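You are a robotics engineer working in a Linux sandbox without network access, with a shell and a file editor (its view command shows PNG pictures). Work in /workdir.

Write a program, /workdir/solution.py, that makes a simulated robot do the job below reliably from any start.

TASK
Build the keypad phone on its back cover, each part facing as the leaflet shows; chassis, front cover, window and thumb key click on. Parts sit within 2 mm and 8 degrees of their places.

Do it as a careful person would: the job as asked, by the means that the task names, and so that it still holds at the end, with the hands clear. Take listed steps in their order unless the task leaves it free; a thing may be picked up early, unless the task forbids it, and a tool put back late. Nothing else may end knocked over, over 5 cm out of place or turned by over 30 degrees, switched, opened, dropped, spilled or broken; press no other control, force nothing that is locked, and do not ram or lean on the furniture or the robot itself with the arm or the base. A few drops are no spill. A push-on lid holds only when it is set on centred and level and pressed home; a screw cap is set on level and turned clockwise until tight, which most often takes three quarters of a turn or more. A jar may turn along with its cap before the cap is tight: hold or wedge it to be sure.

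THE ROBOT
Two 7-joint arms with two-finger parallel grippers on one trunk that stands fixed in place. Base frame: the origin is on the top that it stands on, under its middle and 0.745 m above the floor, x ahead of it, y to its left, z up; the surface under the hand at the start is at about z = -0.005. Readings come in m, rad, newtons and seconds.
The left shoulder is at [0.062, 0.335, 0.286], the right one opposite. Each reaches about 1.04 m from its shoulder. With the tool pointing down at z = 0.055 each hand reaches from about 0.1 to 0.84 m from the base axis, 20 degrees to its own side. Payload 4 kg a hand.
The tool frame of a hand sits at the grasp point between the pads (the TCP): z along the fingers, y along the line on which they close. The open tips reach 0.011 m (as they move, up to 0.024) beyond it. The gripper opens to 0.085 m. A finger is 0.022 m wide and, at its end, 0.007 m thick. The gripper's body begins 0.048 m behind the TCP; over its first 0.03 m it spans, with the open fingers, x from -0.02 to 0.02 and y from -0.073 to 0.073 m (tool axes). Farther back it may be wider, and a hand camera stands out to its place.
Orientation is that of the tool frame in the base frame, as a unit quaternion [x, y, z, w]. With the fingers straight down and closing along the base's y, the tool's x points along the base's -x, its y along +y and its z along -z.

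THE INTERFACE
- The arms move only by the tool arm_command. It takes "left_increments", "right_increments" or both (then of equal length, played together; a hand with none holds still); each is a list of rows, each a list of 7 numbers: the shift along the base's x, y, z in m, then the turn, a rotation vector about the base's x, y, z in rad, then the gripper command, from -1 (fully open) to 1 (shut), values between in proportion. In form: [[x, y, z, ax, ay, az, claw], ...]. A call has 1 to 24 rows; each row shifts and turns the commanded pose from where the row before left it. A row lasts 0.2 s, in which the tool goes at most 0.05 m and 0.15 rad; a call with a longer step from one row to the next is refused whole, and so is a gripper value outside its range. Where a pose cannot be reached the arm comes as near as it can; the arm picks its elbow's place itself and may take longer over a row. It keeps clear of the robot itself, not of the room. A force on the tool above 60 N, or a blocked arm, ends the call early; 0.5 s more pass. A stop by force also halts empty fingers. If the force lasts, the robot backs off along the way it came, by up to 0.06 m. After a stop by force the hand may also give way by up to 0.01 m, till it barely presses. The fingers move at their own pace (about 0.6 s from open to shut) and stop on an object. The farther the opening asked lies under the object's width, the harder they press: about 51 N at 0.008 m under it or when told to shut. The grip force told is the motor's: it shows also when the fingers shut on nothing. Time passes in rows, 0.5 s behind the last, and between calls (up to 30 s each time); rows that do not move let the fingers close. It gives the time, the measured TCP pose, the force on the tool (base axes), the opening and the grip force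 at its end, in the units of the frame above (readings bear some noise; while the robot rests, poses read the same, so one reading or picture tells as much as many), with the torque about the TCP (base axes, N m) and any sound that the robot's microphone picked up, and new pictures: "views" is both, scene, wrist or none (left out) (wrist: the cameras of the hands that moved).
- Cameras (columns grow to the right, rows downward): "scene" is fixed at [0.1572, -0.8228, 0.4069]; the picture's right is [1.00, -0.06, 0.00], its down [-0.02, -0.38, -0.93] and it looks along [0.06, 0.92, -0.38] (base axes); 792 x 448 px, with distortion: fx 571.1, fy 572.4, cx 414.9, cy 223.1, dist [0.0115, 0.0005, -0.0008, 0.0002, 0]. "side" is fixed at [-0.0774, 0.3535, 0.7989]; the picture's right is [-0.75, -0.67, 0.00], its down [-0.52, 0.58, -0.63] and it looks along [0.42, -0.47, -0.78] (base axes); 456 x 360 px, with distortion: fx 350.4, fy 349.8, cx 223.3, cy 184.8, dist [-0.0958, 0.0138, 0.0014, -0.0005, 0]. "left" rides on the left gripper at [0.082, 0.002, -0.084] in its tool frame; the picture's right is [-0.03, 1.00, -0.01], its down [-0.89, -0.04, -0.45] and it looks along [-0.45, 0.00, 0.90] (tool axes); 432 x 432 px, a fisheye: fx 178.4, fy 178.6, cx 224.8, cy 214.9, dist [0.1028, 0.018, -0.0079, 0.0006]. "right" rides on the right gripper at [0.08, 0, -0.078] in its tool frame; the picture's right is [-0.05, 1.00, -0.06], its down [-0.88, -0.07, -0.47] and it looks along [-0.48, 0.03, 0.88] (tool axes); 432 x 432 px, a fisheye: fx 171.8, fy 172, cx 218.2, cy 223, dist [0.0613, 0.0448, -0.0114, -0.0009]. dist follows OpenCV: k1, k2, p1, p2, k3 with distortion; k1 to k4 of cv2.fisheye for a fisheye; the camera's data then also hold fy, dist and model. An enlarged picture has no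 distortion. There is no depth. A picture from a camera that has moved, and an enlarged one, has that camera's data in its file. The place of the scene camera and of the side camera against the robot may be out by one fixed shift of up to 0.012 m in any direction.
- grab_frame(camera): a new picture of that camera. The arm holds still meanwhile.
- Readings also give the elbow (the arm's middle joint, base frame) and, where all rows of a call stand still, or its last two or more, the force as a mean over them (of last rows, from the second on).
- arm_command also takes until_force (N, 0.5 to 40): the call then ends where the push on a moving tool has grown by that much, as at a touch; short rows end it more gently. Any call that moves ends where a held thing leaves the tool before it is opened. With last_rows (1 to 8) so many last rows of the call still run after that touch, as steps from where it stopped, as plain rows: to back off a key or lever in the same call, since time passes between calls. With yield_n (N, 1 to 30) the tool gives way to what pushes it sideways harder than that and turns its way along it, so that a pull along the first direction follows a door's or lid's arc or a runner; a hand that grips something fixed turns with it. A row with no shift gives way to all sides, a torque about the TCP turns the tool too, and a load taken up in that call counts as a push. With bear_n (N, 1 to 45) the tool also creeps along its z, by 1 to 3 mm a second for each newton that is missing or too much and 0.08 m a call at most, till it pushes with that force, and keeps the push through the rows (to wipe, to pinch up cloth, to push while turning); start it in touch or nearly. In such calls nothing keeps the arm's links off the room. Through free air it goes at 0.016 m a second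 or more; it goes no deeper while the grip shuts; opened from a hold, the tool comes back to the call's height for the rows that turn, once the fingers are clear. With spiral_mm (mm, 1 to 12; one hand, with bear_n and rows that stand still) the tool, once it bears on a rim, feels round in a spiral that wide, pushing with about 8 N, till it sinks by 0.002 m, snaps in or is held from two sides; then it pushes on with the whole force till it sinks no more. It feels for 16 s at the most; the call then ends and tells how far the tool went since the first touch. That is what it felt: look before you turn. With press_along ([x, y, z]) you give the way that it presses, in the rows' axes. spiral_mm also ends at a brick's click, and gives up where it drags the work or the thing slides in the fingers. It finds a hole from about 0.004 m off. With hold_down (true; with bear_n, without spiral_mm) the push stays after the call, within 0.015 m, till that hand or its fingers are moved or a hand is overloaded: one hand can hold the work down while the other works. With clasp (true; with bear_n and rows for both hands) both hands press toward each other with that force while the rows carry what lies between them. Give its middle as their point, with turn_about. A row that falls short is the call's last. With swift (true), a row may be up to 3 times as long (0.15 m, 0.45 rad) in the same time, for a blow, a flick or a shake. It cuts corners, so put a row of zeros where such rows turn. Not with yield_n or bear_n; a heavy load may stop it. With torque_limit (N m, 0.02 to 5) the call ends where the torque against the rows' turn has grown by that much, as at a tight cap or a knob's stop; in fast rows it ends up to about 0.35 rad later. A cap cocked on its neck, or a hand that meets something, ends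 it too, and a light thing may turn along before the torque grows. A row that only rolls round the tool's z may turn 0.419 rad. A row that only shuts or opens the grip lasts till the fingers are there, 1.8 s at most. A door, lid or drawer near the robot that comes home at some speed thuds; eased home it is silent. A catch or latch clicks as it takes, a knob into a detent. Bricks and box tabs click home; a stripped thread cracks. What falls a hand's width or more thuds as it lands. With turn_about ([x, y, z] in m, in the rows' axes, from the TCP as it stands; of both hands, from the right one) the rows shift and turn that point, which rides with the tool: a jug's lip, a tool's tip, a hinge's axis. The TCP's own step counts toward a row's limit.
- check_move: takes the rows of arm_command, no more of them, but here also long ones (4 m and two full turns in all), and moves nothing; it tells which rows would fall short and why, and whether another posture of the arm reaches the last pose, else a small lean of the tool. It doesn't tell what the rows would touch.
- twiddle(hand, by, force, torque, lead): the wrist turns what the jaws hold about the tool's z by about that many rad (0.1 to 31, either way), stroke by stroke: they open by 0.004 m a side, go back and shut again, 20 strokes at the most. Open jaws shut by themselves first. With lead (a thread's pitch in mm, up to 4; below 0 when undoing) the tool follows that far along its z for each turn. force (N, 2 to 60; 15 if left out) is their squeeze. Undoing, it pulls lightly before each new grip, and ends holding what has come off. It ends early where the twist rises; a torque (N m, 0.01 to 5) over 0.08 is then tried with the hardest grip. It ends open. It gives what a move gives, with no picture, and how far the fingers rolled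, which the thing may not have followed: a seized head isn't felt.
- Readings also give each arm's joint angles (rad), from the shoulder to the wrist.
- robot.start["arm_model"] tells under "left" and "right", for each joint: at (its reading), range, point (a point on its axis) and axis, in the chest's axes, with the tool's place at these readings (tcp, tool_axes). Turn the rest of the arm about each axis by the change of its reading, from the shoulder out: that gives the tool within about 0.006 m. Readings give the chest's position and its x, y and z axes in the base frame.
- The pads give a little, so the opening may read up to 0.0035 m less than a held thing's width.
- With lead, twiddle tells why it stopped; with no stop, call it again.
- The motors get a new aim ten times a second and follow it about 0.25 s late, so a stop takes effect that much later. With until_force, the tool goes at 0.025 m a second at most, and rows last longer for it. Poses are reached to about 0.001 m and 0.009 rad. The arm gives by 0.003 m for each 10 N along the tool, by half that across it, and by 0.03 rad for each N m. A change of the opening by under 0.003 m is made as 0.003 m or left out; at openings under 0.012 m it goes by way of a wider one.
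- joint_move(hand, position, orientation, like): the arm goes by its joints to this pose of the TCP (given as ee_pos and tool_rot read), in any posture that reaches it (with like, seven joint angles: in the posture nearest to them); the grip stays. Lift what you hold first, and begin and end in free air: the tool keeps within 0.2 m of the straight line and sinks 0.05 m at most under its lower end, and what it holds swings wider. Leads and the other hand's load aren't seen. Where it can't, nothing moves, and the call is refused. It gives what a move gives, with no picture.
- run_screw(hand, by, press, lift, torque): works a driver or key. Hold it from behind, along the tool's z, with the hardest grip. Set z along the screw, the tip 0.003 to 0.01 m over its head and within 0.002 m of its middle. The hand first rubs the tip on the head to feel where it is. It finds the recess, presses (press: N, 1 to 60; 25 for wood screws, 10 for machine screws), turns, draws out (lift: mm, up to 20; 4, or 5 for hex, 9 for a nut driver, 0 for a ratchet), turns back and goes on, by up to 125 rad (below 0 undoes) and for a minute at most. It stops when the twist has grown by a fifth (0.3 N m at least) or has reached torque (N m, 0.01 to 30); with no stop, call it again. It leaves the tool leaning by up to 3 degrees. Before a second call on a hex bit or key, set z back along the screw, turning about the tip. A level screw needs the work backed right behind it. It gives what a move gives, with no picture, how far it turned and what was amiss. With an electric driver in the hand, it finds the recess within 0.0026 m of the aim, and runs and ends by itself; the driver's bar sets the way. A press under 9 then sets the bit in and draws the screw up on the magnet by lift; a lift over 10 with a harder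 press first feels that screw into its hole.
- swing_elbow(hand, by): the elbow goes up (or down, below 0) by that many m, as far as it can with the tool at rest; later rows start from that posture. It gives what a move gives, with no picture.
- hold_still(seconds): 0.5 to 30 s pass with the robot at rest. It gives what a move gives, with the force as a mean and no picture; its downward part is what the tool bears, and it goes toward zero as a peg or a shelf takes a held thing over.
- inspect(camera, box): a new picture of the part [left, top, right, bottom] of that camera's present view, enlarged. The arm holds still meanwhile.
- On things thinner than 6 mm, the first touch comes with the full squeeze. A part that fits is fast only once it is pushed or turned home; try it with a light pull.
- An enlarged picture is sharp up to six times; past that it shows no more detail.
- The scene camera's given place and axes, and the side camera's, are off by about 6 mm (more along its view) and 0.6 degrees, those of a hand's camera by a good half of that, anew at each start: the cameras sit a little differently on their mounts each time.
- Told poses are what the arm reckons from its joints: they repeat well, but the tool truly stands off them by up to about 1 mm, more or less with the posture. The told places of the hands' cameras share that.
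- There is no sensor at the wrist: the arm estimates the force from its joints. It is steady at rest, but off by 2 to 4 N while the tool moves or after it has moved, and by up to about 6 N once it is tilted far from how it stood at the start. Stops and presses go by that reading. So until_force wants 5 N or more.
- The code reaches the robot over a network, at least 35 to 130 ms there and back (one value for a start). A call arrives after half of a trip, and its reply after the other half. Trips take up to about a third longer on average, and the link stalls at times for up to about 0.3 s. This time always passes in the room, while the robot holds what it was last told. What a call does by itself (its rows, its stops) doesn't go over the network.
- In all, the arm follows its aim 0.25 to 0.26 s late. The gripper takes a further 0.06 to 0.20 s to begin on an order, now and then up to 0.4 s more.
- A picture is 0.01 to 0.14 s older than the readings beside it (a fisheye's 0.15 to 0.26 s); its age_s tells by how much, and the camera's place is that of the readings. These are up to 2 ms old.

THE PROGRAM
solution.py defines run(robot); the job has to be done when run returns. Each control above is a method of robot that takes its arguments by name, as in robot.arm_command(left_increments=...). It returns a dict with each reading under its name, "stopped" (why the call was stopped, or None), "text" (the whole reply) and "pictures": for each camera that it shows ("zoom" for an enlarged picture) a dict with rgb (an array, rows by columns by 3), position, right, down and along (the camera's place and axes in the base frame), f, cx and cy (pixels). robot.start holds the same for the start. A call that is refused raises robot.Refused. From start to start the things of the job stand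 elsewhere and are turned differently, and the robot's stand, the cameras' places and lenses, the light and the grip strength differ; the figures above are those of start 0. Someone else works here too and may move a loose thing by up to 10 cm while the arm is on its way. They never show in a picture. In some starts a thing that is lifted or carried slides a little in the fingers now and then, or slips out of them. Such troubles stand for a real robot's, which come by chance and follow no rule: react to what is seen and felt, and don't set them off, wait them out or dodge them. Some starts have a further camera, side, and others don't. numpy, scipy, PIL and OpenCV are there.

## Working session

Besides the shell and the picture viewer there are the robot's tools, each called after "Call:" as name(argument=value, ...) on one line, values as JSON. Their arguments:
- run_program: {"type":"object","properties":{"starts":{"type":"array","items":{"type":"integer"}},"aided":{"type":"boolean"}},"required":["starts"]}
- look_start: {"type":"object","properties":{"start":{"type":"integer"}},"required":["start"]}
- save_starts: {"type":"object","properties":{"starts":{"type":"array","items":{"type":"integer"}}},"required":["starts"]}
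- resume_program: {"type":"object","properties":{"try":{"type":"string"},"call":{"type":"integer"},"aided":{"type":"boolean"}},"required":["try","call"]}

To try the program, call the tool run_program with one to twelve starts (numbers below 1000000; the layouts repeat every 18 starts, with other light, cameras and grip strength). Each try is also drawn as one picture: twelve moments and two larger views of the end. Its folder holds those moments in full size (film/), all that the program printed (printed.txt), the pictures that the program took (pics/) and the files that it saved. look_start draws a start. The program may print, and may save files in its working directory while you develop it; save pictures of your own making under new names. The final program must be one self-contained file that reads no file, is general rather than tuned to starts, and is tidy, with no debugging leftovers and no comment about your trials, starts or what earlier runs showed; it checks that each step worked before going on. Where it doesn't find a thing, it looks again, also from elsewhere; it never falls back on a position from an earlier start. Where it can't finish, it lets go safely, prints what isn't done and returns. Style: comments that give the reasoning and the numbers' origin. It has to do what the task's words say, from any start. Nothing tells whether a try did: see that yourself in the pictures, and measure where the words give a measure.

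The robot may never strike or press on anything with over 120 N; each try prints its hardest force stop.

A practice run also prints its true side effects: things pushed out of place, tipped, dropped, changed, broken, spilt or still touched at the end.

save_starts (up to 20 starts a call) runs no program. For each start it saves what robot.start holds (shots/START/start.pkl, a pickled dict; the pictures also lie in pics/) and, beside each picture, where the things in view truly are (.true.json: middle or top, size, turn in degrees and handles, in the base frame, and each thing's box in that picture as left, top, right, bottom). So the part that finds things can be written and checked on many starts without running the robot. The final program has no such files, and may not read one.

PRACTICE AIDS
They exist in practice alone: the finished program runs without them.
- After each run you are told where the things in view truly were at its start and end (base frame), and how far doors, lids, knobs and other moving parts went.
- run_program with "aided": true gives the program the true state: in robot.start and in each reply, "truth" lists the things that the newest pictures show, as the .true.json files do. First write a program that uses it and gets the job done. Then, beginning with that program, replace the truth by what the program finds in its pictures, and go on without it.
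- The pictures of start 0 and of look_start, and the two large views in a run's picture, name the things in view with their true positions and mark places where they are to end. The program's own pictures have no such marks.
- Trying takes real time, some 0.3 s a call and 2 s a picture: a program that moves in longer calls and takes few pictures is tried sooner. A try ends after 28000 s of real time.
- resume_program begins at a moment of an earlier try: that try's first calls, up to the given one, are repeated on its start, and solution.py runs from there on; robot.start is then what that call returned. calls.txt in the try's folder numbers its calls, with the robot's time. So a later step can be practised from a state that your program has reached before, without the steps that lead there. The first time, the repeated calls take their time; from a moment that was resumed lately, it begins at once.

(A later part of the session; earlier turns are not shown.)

```bash
cd /workdir && cp -r dev/src dev/src_036 && python3 dev/summ.py 036 | grep -v "elbow\|gains" | cut -c1-220
```

```text
### 036_start102
  camera : grasp 9.4 aside room 4 hold [ 7.66 0 25.24] yaw,lean [134.32 30.03]
  camera : aside [194.56 95.27 19.8 ] 134.21656161942403 [ 1.29 0.81 0.55 2.05 -1.37 0.92 -0.52]
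  camera : no way x 14
  camera : TROUBLE camera DROP [-48. 67. 48.] @139
  camera : lower [-0.09 0.64 2.59] behind 3.7 [-0.6 -2.3 6.4] gap 12.0 @163
  battery : TROUBLE battery DROP [-11. -11. 56.] @232
  battery : TROUBLE battery DROP [ 1. -25. 57.] @256
  buzzer : TROUBLE buzzer DROP [44. 74. 55.] @405
  buzzer : look buzzer [259.21 39.72 -0.3 ] 0.23 [273. 29.3 -1.1 85.8 32. 32. ] #52
  buzzer : look buzzer [274.99 27.05 -1.1 ] 0.22 [273.7 29.4 -4. 85.8 32.3 32.2] #53
  buzzer : look buzzer [366.14 -32.26 -0.3 ] 0.22 [367.4 -34.6 -5.9 0 0. 0 ] #54
  buzzer : look buzzer [274.41 28.79 -0.3 ] 0.31 [271.5 30. -0.3 99.3 65.7 -4.3] #55
  buzzer : sides [np.float32(5.184257), np.float32(4.5603786)]
  buzzer : grasp 16.6 aside room 4 hold [ 6.11 -3.04 19.01] yaw,lean [30.39 38.79]
  buzzer : there 0.07 [ 0.1 0.1 -0.2 -0.1 -0.1 -0.1] #57
  buzzer : TROUBLE buzzer it has been moved @480
  buzzer : look buzzer [388.6 -69.5 -0.3] 0.10 [378.7 -39.3 13.2 0 0 0 ] #58
  buzzer : look buzzer [117.51 207.98 -0.3 ] 0.06 [115.8 209.1 -7.6 0 0 0 ] #59
  buzzer : look buzzer [349.58 -29.9 -0.3 ] 0.20 [367.1 -34.6 -6.1 0 0 0 ] #60
  buzzer : look buzzer [367.13 -34.62 -3.09] 0.24 [367.4 -34.6 -5.7 0 0. 0 ] #61
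  buzzer : look buzzer [ 73.98 251.12 -0.3 ] 0.07 [ 78.8 288.5 -6.9 103.2 9.3 -7.1] #6
  buzzer : look buzzer [312.24 8.62 -0.3 ] 0.05 [311. 6.9 -5.7 47.4 113.6 90. ] #63
  buzzer : look buzzer [273.9 28.57 -0.3 ] 0.29 [271.5 30. 0 113.1 40.9 13.4] #64
  buzzer : sides [np.float32(5.0728755), np.float32(4.5390844)]
  buzzer : grasp 4.7 turn room 4 hold [-9.11 0 18.54] yaw,lean [-54.21 40.64]
  buzzer : there 0.15 [ 0.2 -0.5 0.9 0 0.2 0.1] #66
  buzzer : TROUBLE buzzer it has been moved @599
  buzzer : no way x 1
  buzzer : look buzzer [366.12 -35.66 -0.3 ] 0.22 [367.4 -34.6 -6.1 0 0. 0 ] #67
  buzzer : look buzzer [274.28 28.78 -0.3 ] 0.31 [271.6 30.2 -0.1 99.5 65.8 -4.4] #68
  buzzer : sides [np.float32(5.0167375), np.float32(4.5756497)]
  buzzer : grasp 16.4 aside room 4 hold [ 6.11 -3.04 19.01] yaw,lean [30.48 39.03]
  buzzer : there 0.06 [ 0.1 0.2 -0.4 -0.1 -0.1 0 ] #70
  buzzer : TROUBLE buzzer it has been moved @654
  buzzer : look buzzer [388.04 -68.52 -0.3 ] 0.10 [378.8 -38.6 13.7 0 0 0 ] #71
  buzzer : look buzzer [195.47 -5.61 -0.3 ] 0.15 [191.7 4.4 -4.8 95.6 59.8 16.2] #72
  buzzer : look buzzer [219.62 68.37 -0.3 ] 0.10 [220.9 62.8 -14.9 -33.9 34.2 0 ] #7
  buzzer : look buzzer [132.44 -29.22 -0.3 ] 0.09 [132.6 -27.5 -5.5 0 0 0 ] #74
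  buzzer : look buzzer [155.77 94.64 -0.3 ] 0.16 [126.8 100.7 2.3 37.7 62.1 113.7] #75
  buzzer : look buzzer [128.97 102.15 3.88] 0.17 [119.6 81.4 6.4 97.5 32.6 26.6] #76
  buzzer : look buzzer [121.38 78.97 5.84] 0.18 [123.6 87.2 1.6 94.3 54.1 10.1] #77
  buzzer : look buzzer [223.61 -90.25 -0.3 ] 0.06 [204.7 -96.2 -4.6 0 0. 0 ] #78
  buzzer : look buzzer [242.12 -79.23 -0.3 ] 0.06 [237. -87. 2.3 72.7 26.7 20.8] #79
  buzzer : TROUBLE buzzer it is not to be seen @768
  buzzer : look buzzer [118.03 208.94 -0.3 ] 0.07 [119.8 203.6 -8. -35.9 -31.7 -0.5] #
  buzzer : look buzzer [206.35 -94.83 -0.3 ] 0.07 [200.6 -90.9 -5.8 35.5 32.8 -0.3] #8
  buzzer : look buzzer [199.71 64.45 9.95] 0.11 [217.5 67.9 -5.1 -4.7 28.9 0.4] #82
  buzzer : look buzzer [310.97 7.55 -0.3 ] 0.05 [311.2 6. -2.7 -37.7 -4.1 0.7] #83
  buzzer : look buzzer [349.55 -29.76 -0.3 ] 0.21 [365.6 -33.3 -8.8 9.6 8.3 0 ] #84
  buzzer : look buzzer [366.02 -33.78 -5.79] 0.23 [367.4 -34.5 -5.7 0 0. 0 ] #85
  buzzer : look buzzer [ 74.96 252.92 -0.3 ] 0.07 [ 79. 288.7 -8.2 102.2 8.9 -7.4] #86
  buzzer : look buzzer [273.97 28.57 -0.3 ] 0.32 [271.6 30.2 -0.1 99.8 65.8 -4.1] #87
  buzzer : sides [np.float32(5.2383265), np.float32(4.531564)]
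  buzzer : grasp 16.8 aside room 4 hold [ 6.11 -3.04 19.01] yaw,lean [30.26 39.01]
  buzzer : there 0.05 [ 0.1 0.1 -0.2 0 0. 0 ] #89
  buzzer : TROUBLE buzzer it has been moved @896
  buzzer : no way x 1
  buzzer : look buzzer [ 347.38 -101.29 -0.3 ] 0.11 [ 335.9 -110.1 3.1 0 0. 0 ] #90
  buzzer : TROUBLE buzzer the right arm finds no way to picture the bench @915
  buzzer : no way x 4
  buzzer : look buzzer [217.48 51.52 9.95] 0.13 [226.3 58.5 -4. -39. 1.8 -0.3] #91
  buzzer : look buzzer [320.6 -93.13 -0.3 ] 0.13 [ 320.7 -109.8 5. 0 0 0 ] #92
  buzzer : look buzzer [219.04 -80.16 -0.3 ] 0.06 [202.2 -95.9 -4.5 3.3 22.7 -0.3] #93
  buzzer : look buzzer [ 268.43 -157.76 -0.3 ] 0.13 [ 263.7 -157.3 16.1 39. 103.2 103.
  buzzer : look buzzer [157.87 44.94 -0.3 ] 0.12 [160.6 45.3 -3.6 -1.7 -39.5 -0.3] #95
  buzzer : look buzzer [329.17 -84.13 -0.3 ] 0.16 [314.2 -93.4 1. 27.5 20.7 -0.6] #96
  buzzer : look buzzer [315.19 -94.76 3.55] 0.16 [ 307.7 -106.6 6.5 -33.3 33.5 0 ] #9
  buzzer : look buzzer [ 309.32 -105.05 8.53] 0.15 [310.3 -96.8 0.3 28.3 26.8 -0.2] #9
  buzzer : look buzzer [366.09 -35.6 -0.3 ] 0.16 [368.2 -35.1 -4.7 0.4 -17.3 0 ] #99
  buzzer : TROUBLE buzzer it is not to be seen @1018
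  buzzer : look buzzer [274.28 27.74 -0.3 ] 0.25 [272. 29.8 1.5 85.4 32.7 31.2] #100
  buzzer : look buzzer [155.68 94.49 -0.3 ] 0.15 [127. 85.3 6. 86.9 30.5 30.2] #101
  buzzer : look buzzer [128.93 82.9 5.99] 0.14 [125.8 84.3 5.8 79.5 38.4 25.8] #102
  buzzer : look buzzer [387.72 -70.45 -0.3 ] 0.06 [377.4 -38.8 10.8 0.2 0.4 0 ] #103
  buzzer : look buzzer [195.75 -5.92 -0.3 ] 0.17 [190.6 2.9 -4.8 94.9 59.5 16.1] #104
  buzzer : look buzzer [206.36 -94.95 -0.3 ] 0.07 [200. -90.1 -5.8 39.7 40.1 0 ] #10
  buzzer : look buzzer [220.61 68.47 -0.3 ] 0.10 [220.4 62.7 -15. -36.5 37.9 -0.2] #10
  buzzer : look buzzer [118.24 208.14 -0.3 ] 0.08 [121.1 203.5 -4.7 -35.3 -32.4 -0.4] 
  buzzer : look buzzer [274.04 27.54 -0.3 ] 0.24 [273.8 29.6 -3.4 87.8 32.3 31.3] #108
  buzzer : sides [np.float32(5.3958488), np.float32(5.355382)]
  buzzer : grasp 3.0 turn room 4 hold [-9.11 0 18.54] yaw,lean [-50.44 11.99]
  buzzer : grip 12.0 of 12.2 [ 0.3 0.6 -3. 0 -0.1 -0.1] [-1.8 -2.9 15.8] @1163
  buzzer : TROUBLE buzzer DROP [63. 76. 48.] @1165
  keypad : off buzzer 0.58 [ 0.3 -0.3 0.5 8.5 1.9 0 ] [1.39 1.39]
  thumb key : TROUBLE thumb key DROP [ 0 -22. 56.] @1485
  snaps 4 == end t=2324 @1509
### 036_start104
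  camera : TROUBLE camera DROP [-97. 62. 56.] @95
  camera : look camera [342.98 69.05 8.08] 0.18 [ 353.8 68.3 8.2 -151. 8.9 -36.8] #3
  camera : look camera [355.38 69.6 5.43] 0.16 [ 354.9 69.1 6.9 -167.9 2.9 3.5] #4
  speaker : TROUBLE speaker DROP [-28. 30. 54.] @185
  speaker : TROUBLE speaker the fingers stand on something @200
  battery : TROUBLE battery DROP [ -1. -25. 62.] @254
  chassis : TROUBLE chassis DROP [-209. -34. 54.] @313
  chassis : TROUBLE chassis DROP [-72. -7. 53.] @342
  chassis : grasp 9.6 seat room 4 hold [ 0 0. 22.9] yaw,lean [-66.08 12.63]
  earpiece : TROUBLE earpiece DROP [ 8. 47. 54.] @416
  earpiece : look earpiece [328.98 -35.81 14.49] 0.09 [328.6 -36.8 15.4 0 0 -88.8] #5
  earpiece : grasp -9.9 turn room 4 hold [ 4.68 0 20.06] yaw,lean [-56.91 30.01]
  earpiece : TROUBLE earpiece DROP [-192. -42. 56.] @464
  earpiece : look earpiece [225.4 181.18 8.08] 0.10 [257.4 158. 4. 63.9 36. 103.1] #59
  earpiece : sides [np.float32(2.7246008), np.float32(3.7694771)]
  earpiece : grasp 6.5 turn room 4 hold [-9.33 0 20.12] yaw,lean [-42.64 9.96]
  earpiece : aside [227.33 187.72 25.17] -59.175869681754016 [ 0.14 1.39 -1.02 1.9 -0.02 0.09 1.66]
  earpiece : lower [1.26 1.6 1.11] behind 4.0 [-0.9 -0.2 10.7] gap 14.0 @555
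  keypad : grip 39.6 of 39.8 [-0.3 1.9 -1.6 -0.8 0.1 0.4] [-2.1 1.3 12.6] @654
  thumb key : TROUBLE thumb key DROP [ 30. -18. 55.] @846
  thumb key : TROUBLE thumb key DROP [ 0 -26. 56.] @869
  snaps 4 == end t=1404 @893
### 036_start106
  camera : TROUBLE camera DROP [-153. 72. 56.] @97
  camera : grasp 6.6 aside room 4 hold [-4. 0 24.9] yaw,lean [-96.32 0.02]
  camera : aside [370.46 33.98 23.19] -96.88847810043877 [ 1.02 0.71 0.37 1.92 -0.42 0.6 -1.82]
  camera : TROUBLE camera DROP [ 1. 43. 56.] @149
  camera : look camera [339.94 -13.61 1.9 ] 0.19 [341.1 -12.9 -9.1 -1.7 -5.8 83.2] #10
  camera : sides [np.float32(1.3394936), np.float32(5.328713)]
  camera : grasp 6.3 aside room 4 hold [ 0 3.43 18.97] yaw,lean [-127.39 0.02]
  camera : aside [370.06 30.48 24.17] -96.88835948516815 [ 1.02 0.76 0.25 1.75 -0.27 0.67 0.82]
  camera : sides [np.float32(1.7450008), np.float32(4.3299284)]
  camera : grasp -0.8 turn room 4 hold [-7.43 0 19.01] yaw,lean [-7.17 0.03]
  camera : aside [325.49 147.13 19.32] -66.88835948516812 [ 0.05 1.28 -0.82 1.84 -0.87 0.29 2.46]
  battery : TROUBLE battery DROP [ 1. -25. 55.] @344
  chassis : TROUBLE chassis DROP [ 1. -1. 55.] @397
  keypad : grasp 6.2 aside room 4 hold [ 0 0. 22.36] yaw,lean [82.87 19.13]
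  keypad : TROUBLE keypad DROP [78. 39. 32.] @581
  front cover : TROUBLE front cover DROP [-8. -2. 55.] @681
  front cover : TROUBLE front cover DROP [-9. -3. 63.] @706
  thumb key : TROUBLE thumb key DROP [ -1. -22. 55.] @819
  snaps 4 == end t=1348 @843
### 036_start110
  camera : TROUBLE camera DROP [-76. 56. 56.] @98
  camera : look camera [344.63 82.38 3.7 ] 0.34 [322.2 96.5 4.8 69.2 56.4 53.2] #3
  camera : look camera [325.39 95.46 5.06] 0.28 [313.9 73.4 11.9 143.8 105.7 -4.2] #4
  camera : look camera [313.8 73.28 8.51] 0.31 [323.8 100.3 1.3 14.4 84.9 141.1] #5
  camera : sides [np.float32(1.4130608), np.float32(5.247766)]
  camera : grasp -0.6 turn room 4 hold [-7.38 0 19.1 ] yaw,lean [-92.97 0.01]
  camera : aside [255.77 187.06 19.82] -65.95077140962947 [ 1.38 1.23 0.79 1.72 -0.32 1.4 -2.4 ]
  speaker : TROUBLE speaker DROP [ 0 19. 54.] @225
  speaker : grip 16.8 of 19.3 [-0.5 1.3 -2.8 0 -0.3 0.2] [-7. -1.7 14.3] @250
  speaker : TROUBLE speaker the fingers closed to 16.8 mm instead of 19.3 @251
  speaker : grip 16.8 of 19.3 [ 0.3 -2.3 -3.2 -0.1 -0.2 0 ] [-2.3 -5.7 17.6] @274
  speaker : TROUBLE speaker the fingers closed to 16.8 mm instead of 19.3 @275
  speaker : grip 16.0 of 19.3 [ 0.1 -4.7 -2.4 0.6 0.2 0.2] [ 1.4 -6. 14.9] @297
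  speaker : TROUBLE speaker the fingers closed to 16.0 mm instead of 19.3 @298
  battery : TROUBLE battery DROP [-133. 18. 56.] @358
  chassis : TROUBLE chassis DROP [-178. -27. 55.] @415
  buzzer : TROUBLE buzzer DROP [-13. 45. 55.] @526
  buzzer : TROUBLE buzzer DROP [-12. 46. 54.] @553
  keypad : TROUBLE keypad DROP [191. 24. 52.] @647
  screen : TROUBLE screen DROP [30. 1. 54.] @705
  screen : grasp 6.2 aside room 4 hold [0 0 22.43] yaw,lean [69.89 0.01]
  screen : TROUBLE screen DROP [-91. -15. 53.] @730
  screen : look screen [274.56 104.4 3.7 ] 0.08 [267.4 103.4 5.8 0.7 -2.7 74.5] #106
  screen : grasp 7.3 aside room 4 hold [ 7.03 0 22.61] yaw,lean [-89.17 6.35]
  screen : aside [329.54 156.38 22.95] -95.95106484483614 [ 0.27 0.57 -0.19 2.33 -0.33 0.19 -1.57]
  front cover : TROUBLE front cover DROP [-28. 3. 53.] @838
  front cover : grip 50.4 of 50.3 [-0.1 -1.7 -1.3 -0.1 -0.5 0.1] [ 0.9 -2.5 7.3] @857
  window : TROUBLE window DROP [246. -45. 51.] @894
  snaps 4 == end t=1459 @981
### 036_start115
  camera : TROUBLE camera DROP [-126. 74. 56.] @94
  camera : TROUBLE camera DROP [-86. 57. 56.] @119
  camera : look camera [ 402.91 -105.47 3.71] 0.30 [ 402.7 -104.1 3.8 0.4 -2.3 6.3] #9
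  camera : look camera [369.45 204.21 3.71] 0.11 [333.9 180.9 13.9 103.4 -13.6 20.7] #
  camera : look camera [ 405.4 -157.26 3.71] 0.10 [ 405.9 -156.6 5.4 -166.9 -8.7 -4.8]
  camera : look camera [397.54 -51.88 3.71] 0.07 [398.2 -49.9 4.2 26.7 -30.5 2.6] #12
  camera : look camera [362.11 258.73 3.71] 0.07 [395.5 263.4 11.6 0 0 6.1] #13
  camera : look camera [367.13 193.87 3.71] 0.11 [ 369.1 195.2 -0.2 2.8 -103.3 -138.8]
  camera : grasp -2.0 turn room 4 hold [ 4.36 0 19.53] yaw,lean [31.75 30.01]
  camera : !! None stopped in row 5 (left hand): the force on the tool changed by as much as was asked; the commanded pos
  camera : TROUBLE camera stopped in row 5 (left hand): the force on the tool changed by as
  camera : grasp -2.3 turn room 4 hold [ 4.36 0 19.53] yaw,lean [36.39 30. ]
  camera : there 0.21 [-0.6 -0.4 0 0 0 -0.3] #20
  camera : TROUBLE camera it has been moved @242
  camera : grasp -2.1 turn room 4 hold [ 4.36 0 19.53] yaw,lean [36.46 30.01]
  camera : there 0.23 [-0.7 -0.1 0 0 0 -0.2] #23
  camera : grip 11.5 of 11.3 [ 0.8 1.6 -3.7 -0.1 -0.5 -0.1] [-10.2 -4.3 17.5] @260
  camera : aside [243.97 140.81 19.83] -53.94392427090088 [ 1.35 1.3 0.87 1.57 -0.47 1.64 -2.46]
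  camera : !! None stopped (left hand): the force on the tool passed its limit at 64 N (the readings are from after the s
  camera : TROUBLE camera it found no way there; nothing moved @277
  camera : no way x 3
  camera : TROUBLE camera it found no way there; nothing moved @358
  camera : no way x 80
  camera : grasp -9.8 turn room 4 hold [ 4.36 0 19.53] yaw,lean [121.17 30. ]
  camera : aside [243.4 141.59 19.83] -53.94392427090088 [ 1.38 1.33 0.92 1.57 -0.51 1.65 -2.42]
  camera : no way x 3
  camera : phone 0.27 [-1.4 0.3 0 0. 0 0.1] #32
  speaker : TROUBLE speaker DROP [-134. 49. 53.] @463
  speaker : look speaker [334.84 170.2 3.71] 0.25 [ 337.2 189.3 6.1 3.9 -134. -115.3] #
  speaker : look speaker [336.95 192.53 5.61] 0.34 [334.9 193.2 12.4 89.9 3.7 3.7] #39
  speaker : look speaker [366.94 199.82 3.71] 0.34 [335.4 193.2 12.4 89.9 3.7 3.7] #40
  speaker : look speaker [335.63 189.94 12.37] 0.16 [337.5 188.3 3.6 2.5 126.1 126.1] #
  speaker : look speaker [336.53 190.83 3.71] 0.17 [ 338. 189.7 4.4 3.3 -139.5 -110.3] 
  speaker : look speaker [ 364.49 -105.85 3.71] 0.21 [ 362.9 -105.6 -2.1 -2.1 6.1 -0.1]
  speaker : look speaker [396.89 -51.53 3.71] 0.15 [392.6 -52.6 6.5 -1.2 11.5 0 ] #44
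  speaker : look speaker [ 405.35 -154.7 3.71] 0.12 [ 449.7 -135.7 0.9 69.6 -68.7 -68.7
  speaker : look speaker [368.1 125.02 3.71] 0.12 [368. 124.3 2.9 -23. 95.3 135. ] #46
  speaker : look speaker [335.18 190. 3.71] 0.35 [335. 193.4 12.2 89.9 3.9 3.9] #47
  speaker : grasp -0.6 turn room 4 hold [-7.25 0 15.04] yaw,lean [94.27 0.02]
  speaker : there 0.44 [0 0 1.6 0 0.5 0 ] #49
  speaker : TROUBLE speaker DROP [-129. -26. 54.] @595
  speaker : no way x 2
  battery : TROUBLE battery DROP [-70. 47. 55.] @654
  battery : TROUBLE battery DROP [-11. -10. 59.] @679
  battery : grasp 6.3 aside room 4 hold [0 0 21.36] yaw,lean [105.83 14.69]
  battery : aside [379.98 90.15 20.82] 96.76987050981492 [ 0.96 0.69 0.46 2.02 2.58 -0.56 -1.79]
  battery : lower [ 0.42 -0.55 1.28] behind 2.2 [-3.5 0.7 4. ] gap 50.8 @712
  battery : no way x 2
  chassis : TROUBLE chassis DROP [0 0 52.] @764
  buzzer : TROUBLE buzzer DROP [56. 67. 55.] @882
  buzzer : no way x 2
  buzzer : no way x 2
  board : TROUBLE board DROP [ 31. -10. 51.] @941
  board : grip 41.3 of 41.5 [-0.1 2.2 -2.2 -0.4 0.1 0 ] [-3.2 3.9 10.7] @963
  screen : look screen [ 270.24 -148.23 3.71] 0.38 [ 269.1 -146.2 7.3 -0.1 0 -84. ] #
  screen : TROUBLE screen DROP [43. -3. 53.] @1042
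  screen : grasp 6.2 aside room 4 hold [ 0 0. 22.55] yaw,lean [94.87 0.02]
  screen : aside [379.93 90.61 22.22] 96.28803014447166 [ 0.9 0.67 0.36 2.02 2.69 -0.53 -1.89]
  front cover : TROUBLE front cover DROP [-75. -4. 53.] @1135
  window : TROUBLE window DROP [29. 10. 50.] @1213
  window : grasp 8.1 aside room 4 hold [ 0 0 21.07] yaw,lean [-70.27 0.08]
  window : TROUBLE window DROP [-134. -49. 30.] @1238
  window : held 0.26 [ 0.1 0 0.1 0 -0.1 0 ] slid 0.40 1.7 [-2. -0.2 3.1 0 -6.2 -0.1]
  window : held 0.31 [0 -0.2 0.1 0 0 -0.1] slid 0.42 2.2 [-3.4 0 2.2 0 0.7 0 ]
  snaps 4 == end t=1960 @1340
### 036_start117
  speaker : TROUBLE speaker DROP [-19. 24. 53.] @129
  battery : TROUBLE battery DROP [ 0 -25. 37.] @192
  chassis : TROUBLE chassis DROP [-161. -18. 52.] @220
  earpiece : sides [np.float32(3.4471889), np.float32(2.4444573)]
  earpiece : grasp -0.8 turn room 4 hold [-9.38 0 20.01] yaw,lean [38.75 9.96]
  earpiece : aside [277.37 -31.17 24.21] -56.58298196202512 [ 0.92 1.4 -0.3 0.74 0.19 2.02 2.99]
  earpiece : TROUBLE earpiece DROP [-25. 11. 54.] @324
  earpiece : no way x 3
  earpiece : look earpiece [334.55 -74.5 13.2 ] 0.08 [356.6 -73.5 -4. -36.2 0.3 3.1] #43
  earpiece : grasp -10.0 turn room 4 hold [ 4.61 0 19.96] yaw,lean [17.14 30.01]
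  earpiece : TROUBLE earpiece DROP [-63. -39. 43.] @373
  earpiece : look earpiece [270.53 -20.58 6.47] 0.02 [275.8 -29.4 -3.7 -1.4 -11.6 94.3] 
  earpiece : sides [np.float32(2.4194977), np.float32(3.4138813)]
  earpiece : grasp -0.7 turn room 4 hold [-9.38 0 20.01] yaw,lean [-72.49 9.94]
  earpiece : aside [277.37 -31.17 24.01] -56.58298196202512 [-0.34 1.24 -0.81 2.08 -0.3 0.47 2.27]
  buzzer : look buzzer [ 426.22 -306.5 6.47] 0.19 [ 405.7 -300.6 -0.2 0 0. 0 ] #58
  buzzer : look buzzer [ 405.7 -300.57 2.8 ] 0.20 [ 405.5 -299.7 -0.6 4.1 2.6 0 ] #5
  board : !! None stopped in row 9 (right hand): the held thing left the tool; the commanded pose is now the measured on
  board : TROUBLE board stopped in row 9 (right hand): the held thing left the tool; the c
  board : lower [0.18 0.51 2.3 ] behind 3.6 [ 0.9 -4. 6.6] gap 44.9 @600
  screen : TROUBLE screen DROP [141. -38. 55.] @673
  screen : grip 38.0 of 38.6 [-0.3 -1.1 -2.3 0 -0.2 -0.1] [0.8 2.4 9.6] @695
  screen : TROUBLE screen DROP [0 15. 54.] @699
  window : TROUBLE window DROP [34. 1. 52.] @805
  window : grasp 8.1 aside room 4 hold [ 0 0. 20.66] yaw,lean [-83.1 0.02]
  window : aside [280. -29.95 24.6 ] -86.56591085770488 [ 0.98 0.61 0.07 2.11 -0.09 0.42 0.79]
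  window : TROUBLE window DROP [-12. 6. 52.] @854
  window : look window [330.27 -88.2 22.55] 0.39 [308.8 -57. 25.9 0 0 3.7] #116
  window : look window [310.43 -62.64 16.71] 0.43 [ 348.8 -101.5 19.2 -20.6 25.1 176.2
  window : look window [ 348.49 -101.2 20.37] 0.34 [ 309. -97. 23.9 1.1 -18.7 -176.1] 
  window : grasp 6.2 aside room 4 hold [ 0 0. 20.66] yaw,lean [-86.56 39.99]
  window : !! None stopped in row 8 (right hand): the held thing left the tool; the commanded pose is now the measured on
  window : TROUBLE window stopped in row 8 (right hand): the held thing left the tool; the 
  thumb key : look thumb key [403.37 82.95 6.47] 0.16 [403.5 82.8 5.2 0 0. 0 ] #133
  thumb key : lower [ 0.48 -0.29 -1.75] behind 3.0 [-1. -3.1 11.8] gap 12.3 @1037
  snaps 4 == end t=1493 @1048
```

```bash
cd /workdir; wc -l dev/src/*.py; cat dev/build.sh
```

```text
   84 dev/src/00_head.py
   91 dev/src/10_models.py
  149 dev/src/15_shape.py
   49 dev/src/20_view.py
  160 dev/src/30_fit.py
  255 dev/src/35_spot.py
   62 dev/src/40_calibrate.py
   73 dev/src/45_grasp.py
  212 dev/src/50_arm.py
  331 dev/src/60_bench.py
  378 dev/src/70_build.py
 1844 total
#!/bin/bash
cd /workdir; cat dev/src/*.py > dev/lib.py; cat dev/lib.py $@ > solution.py
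```

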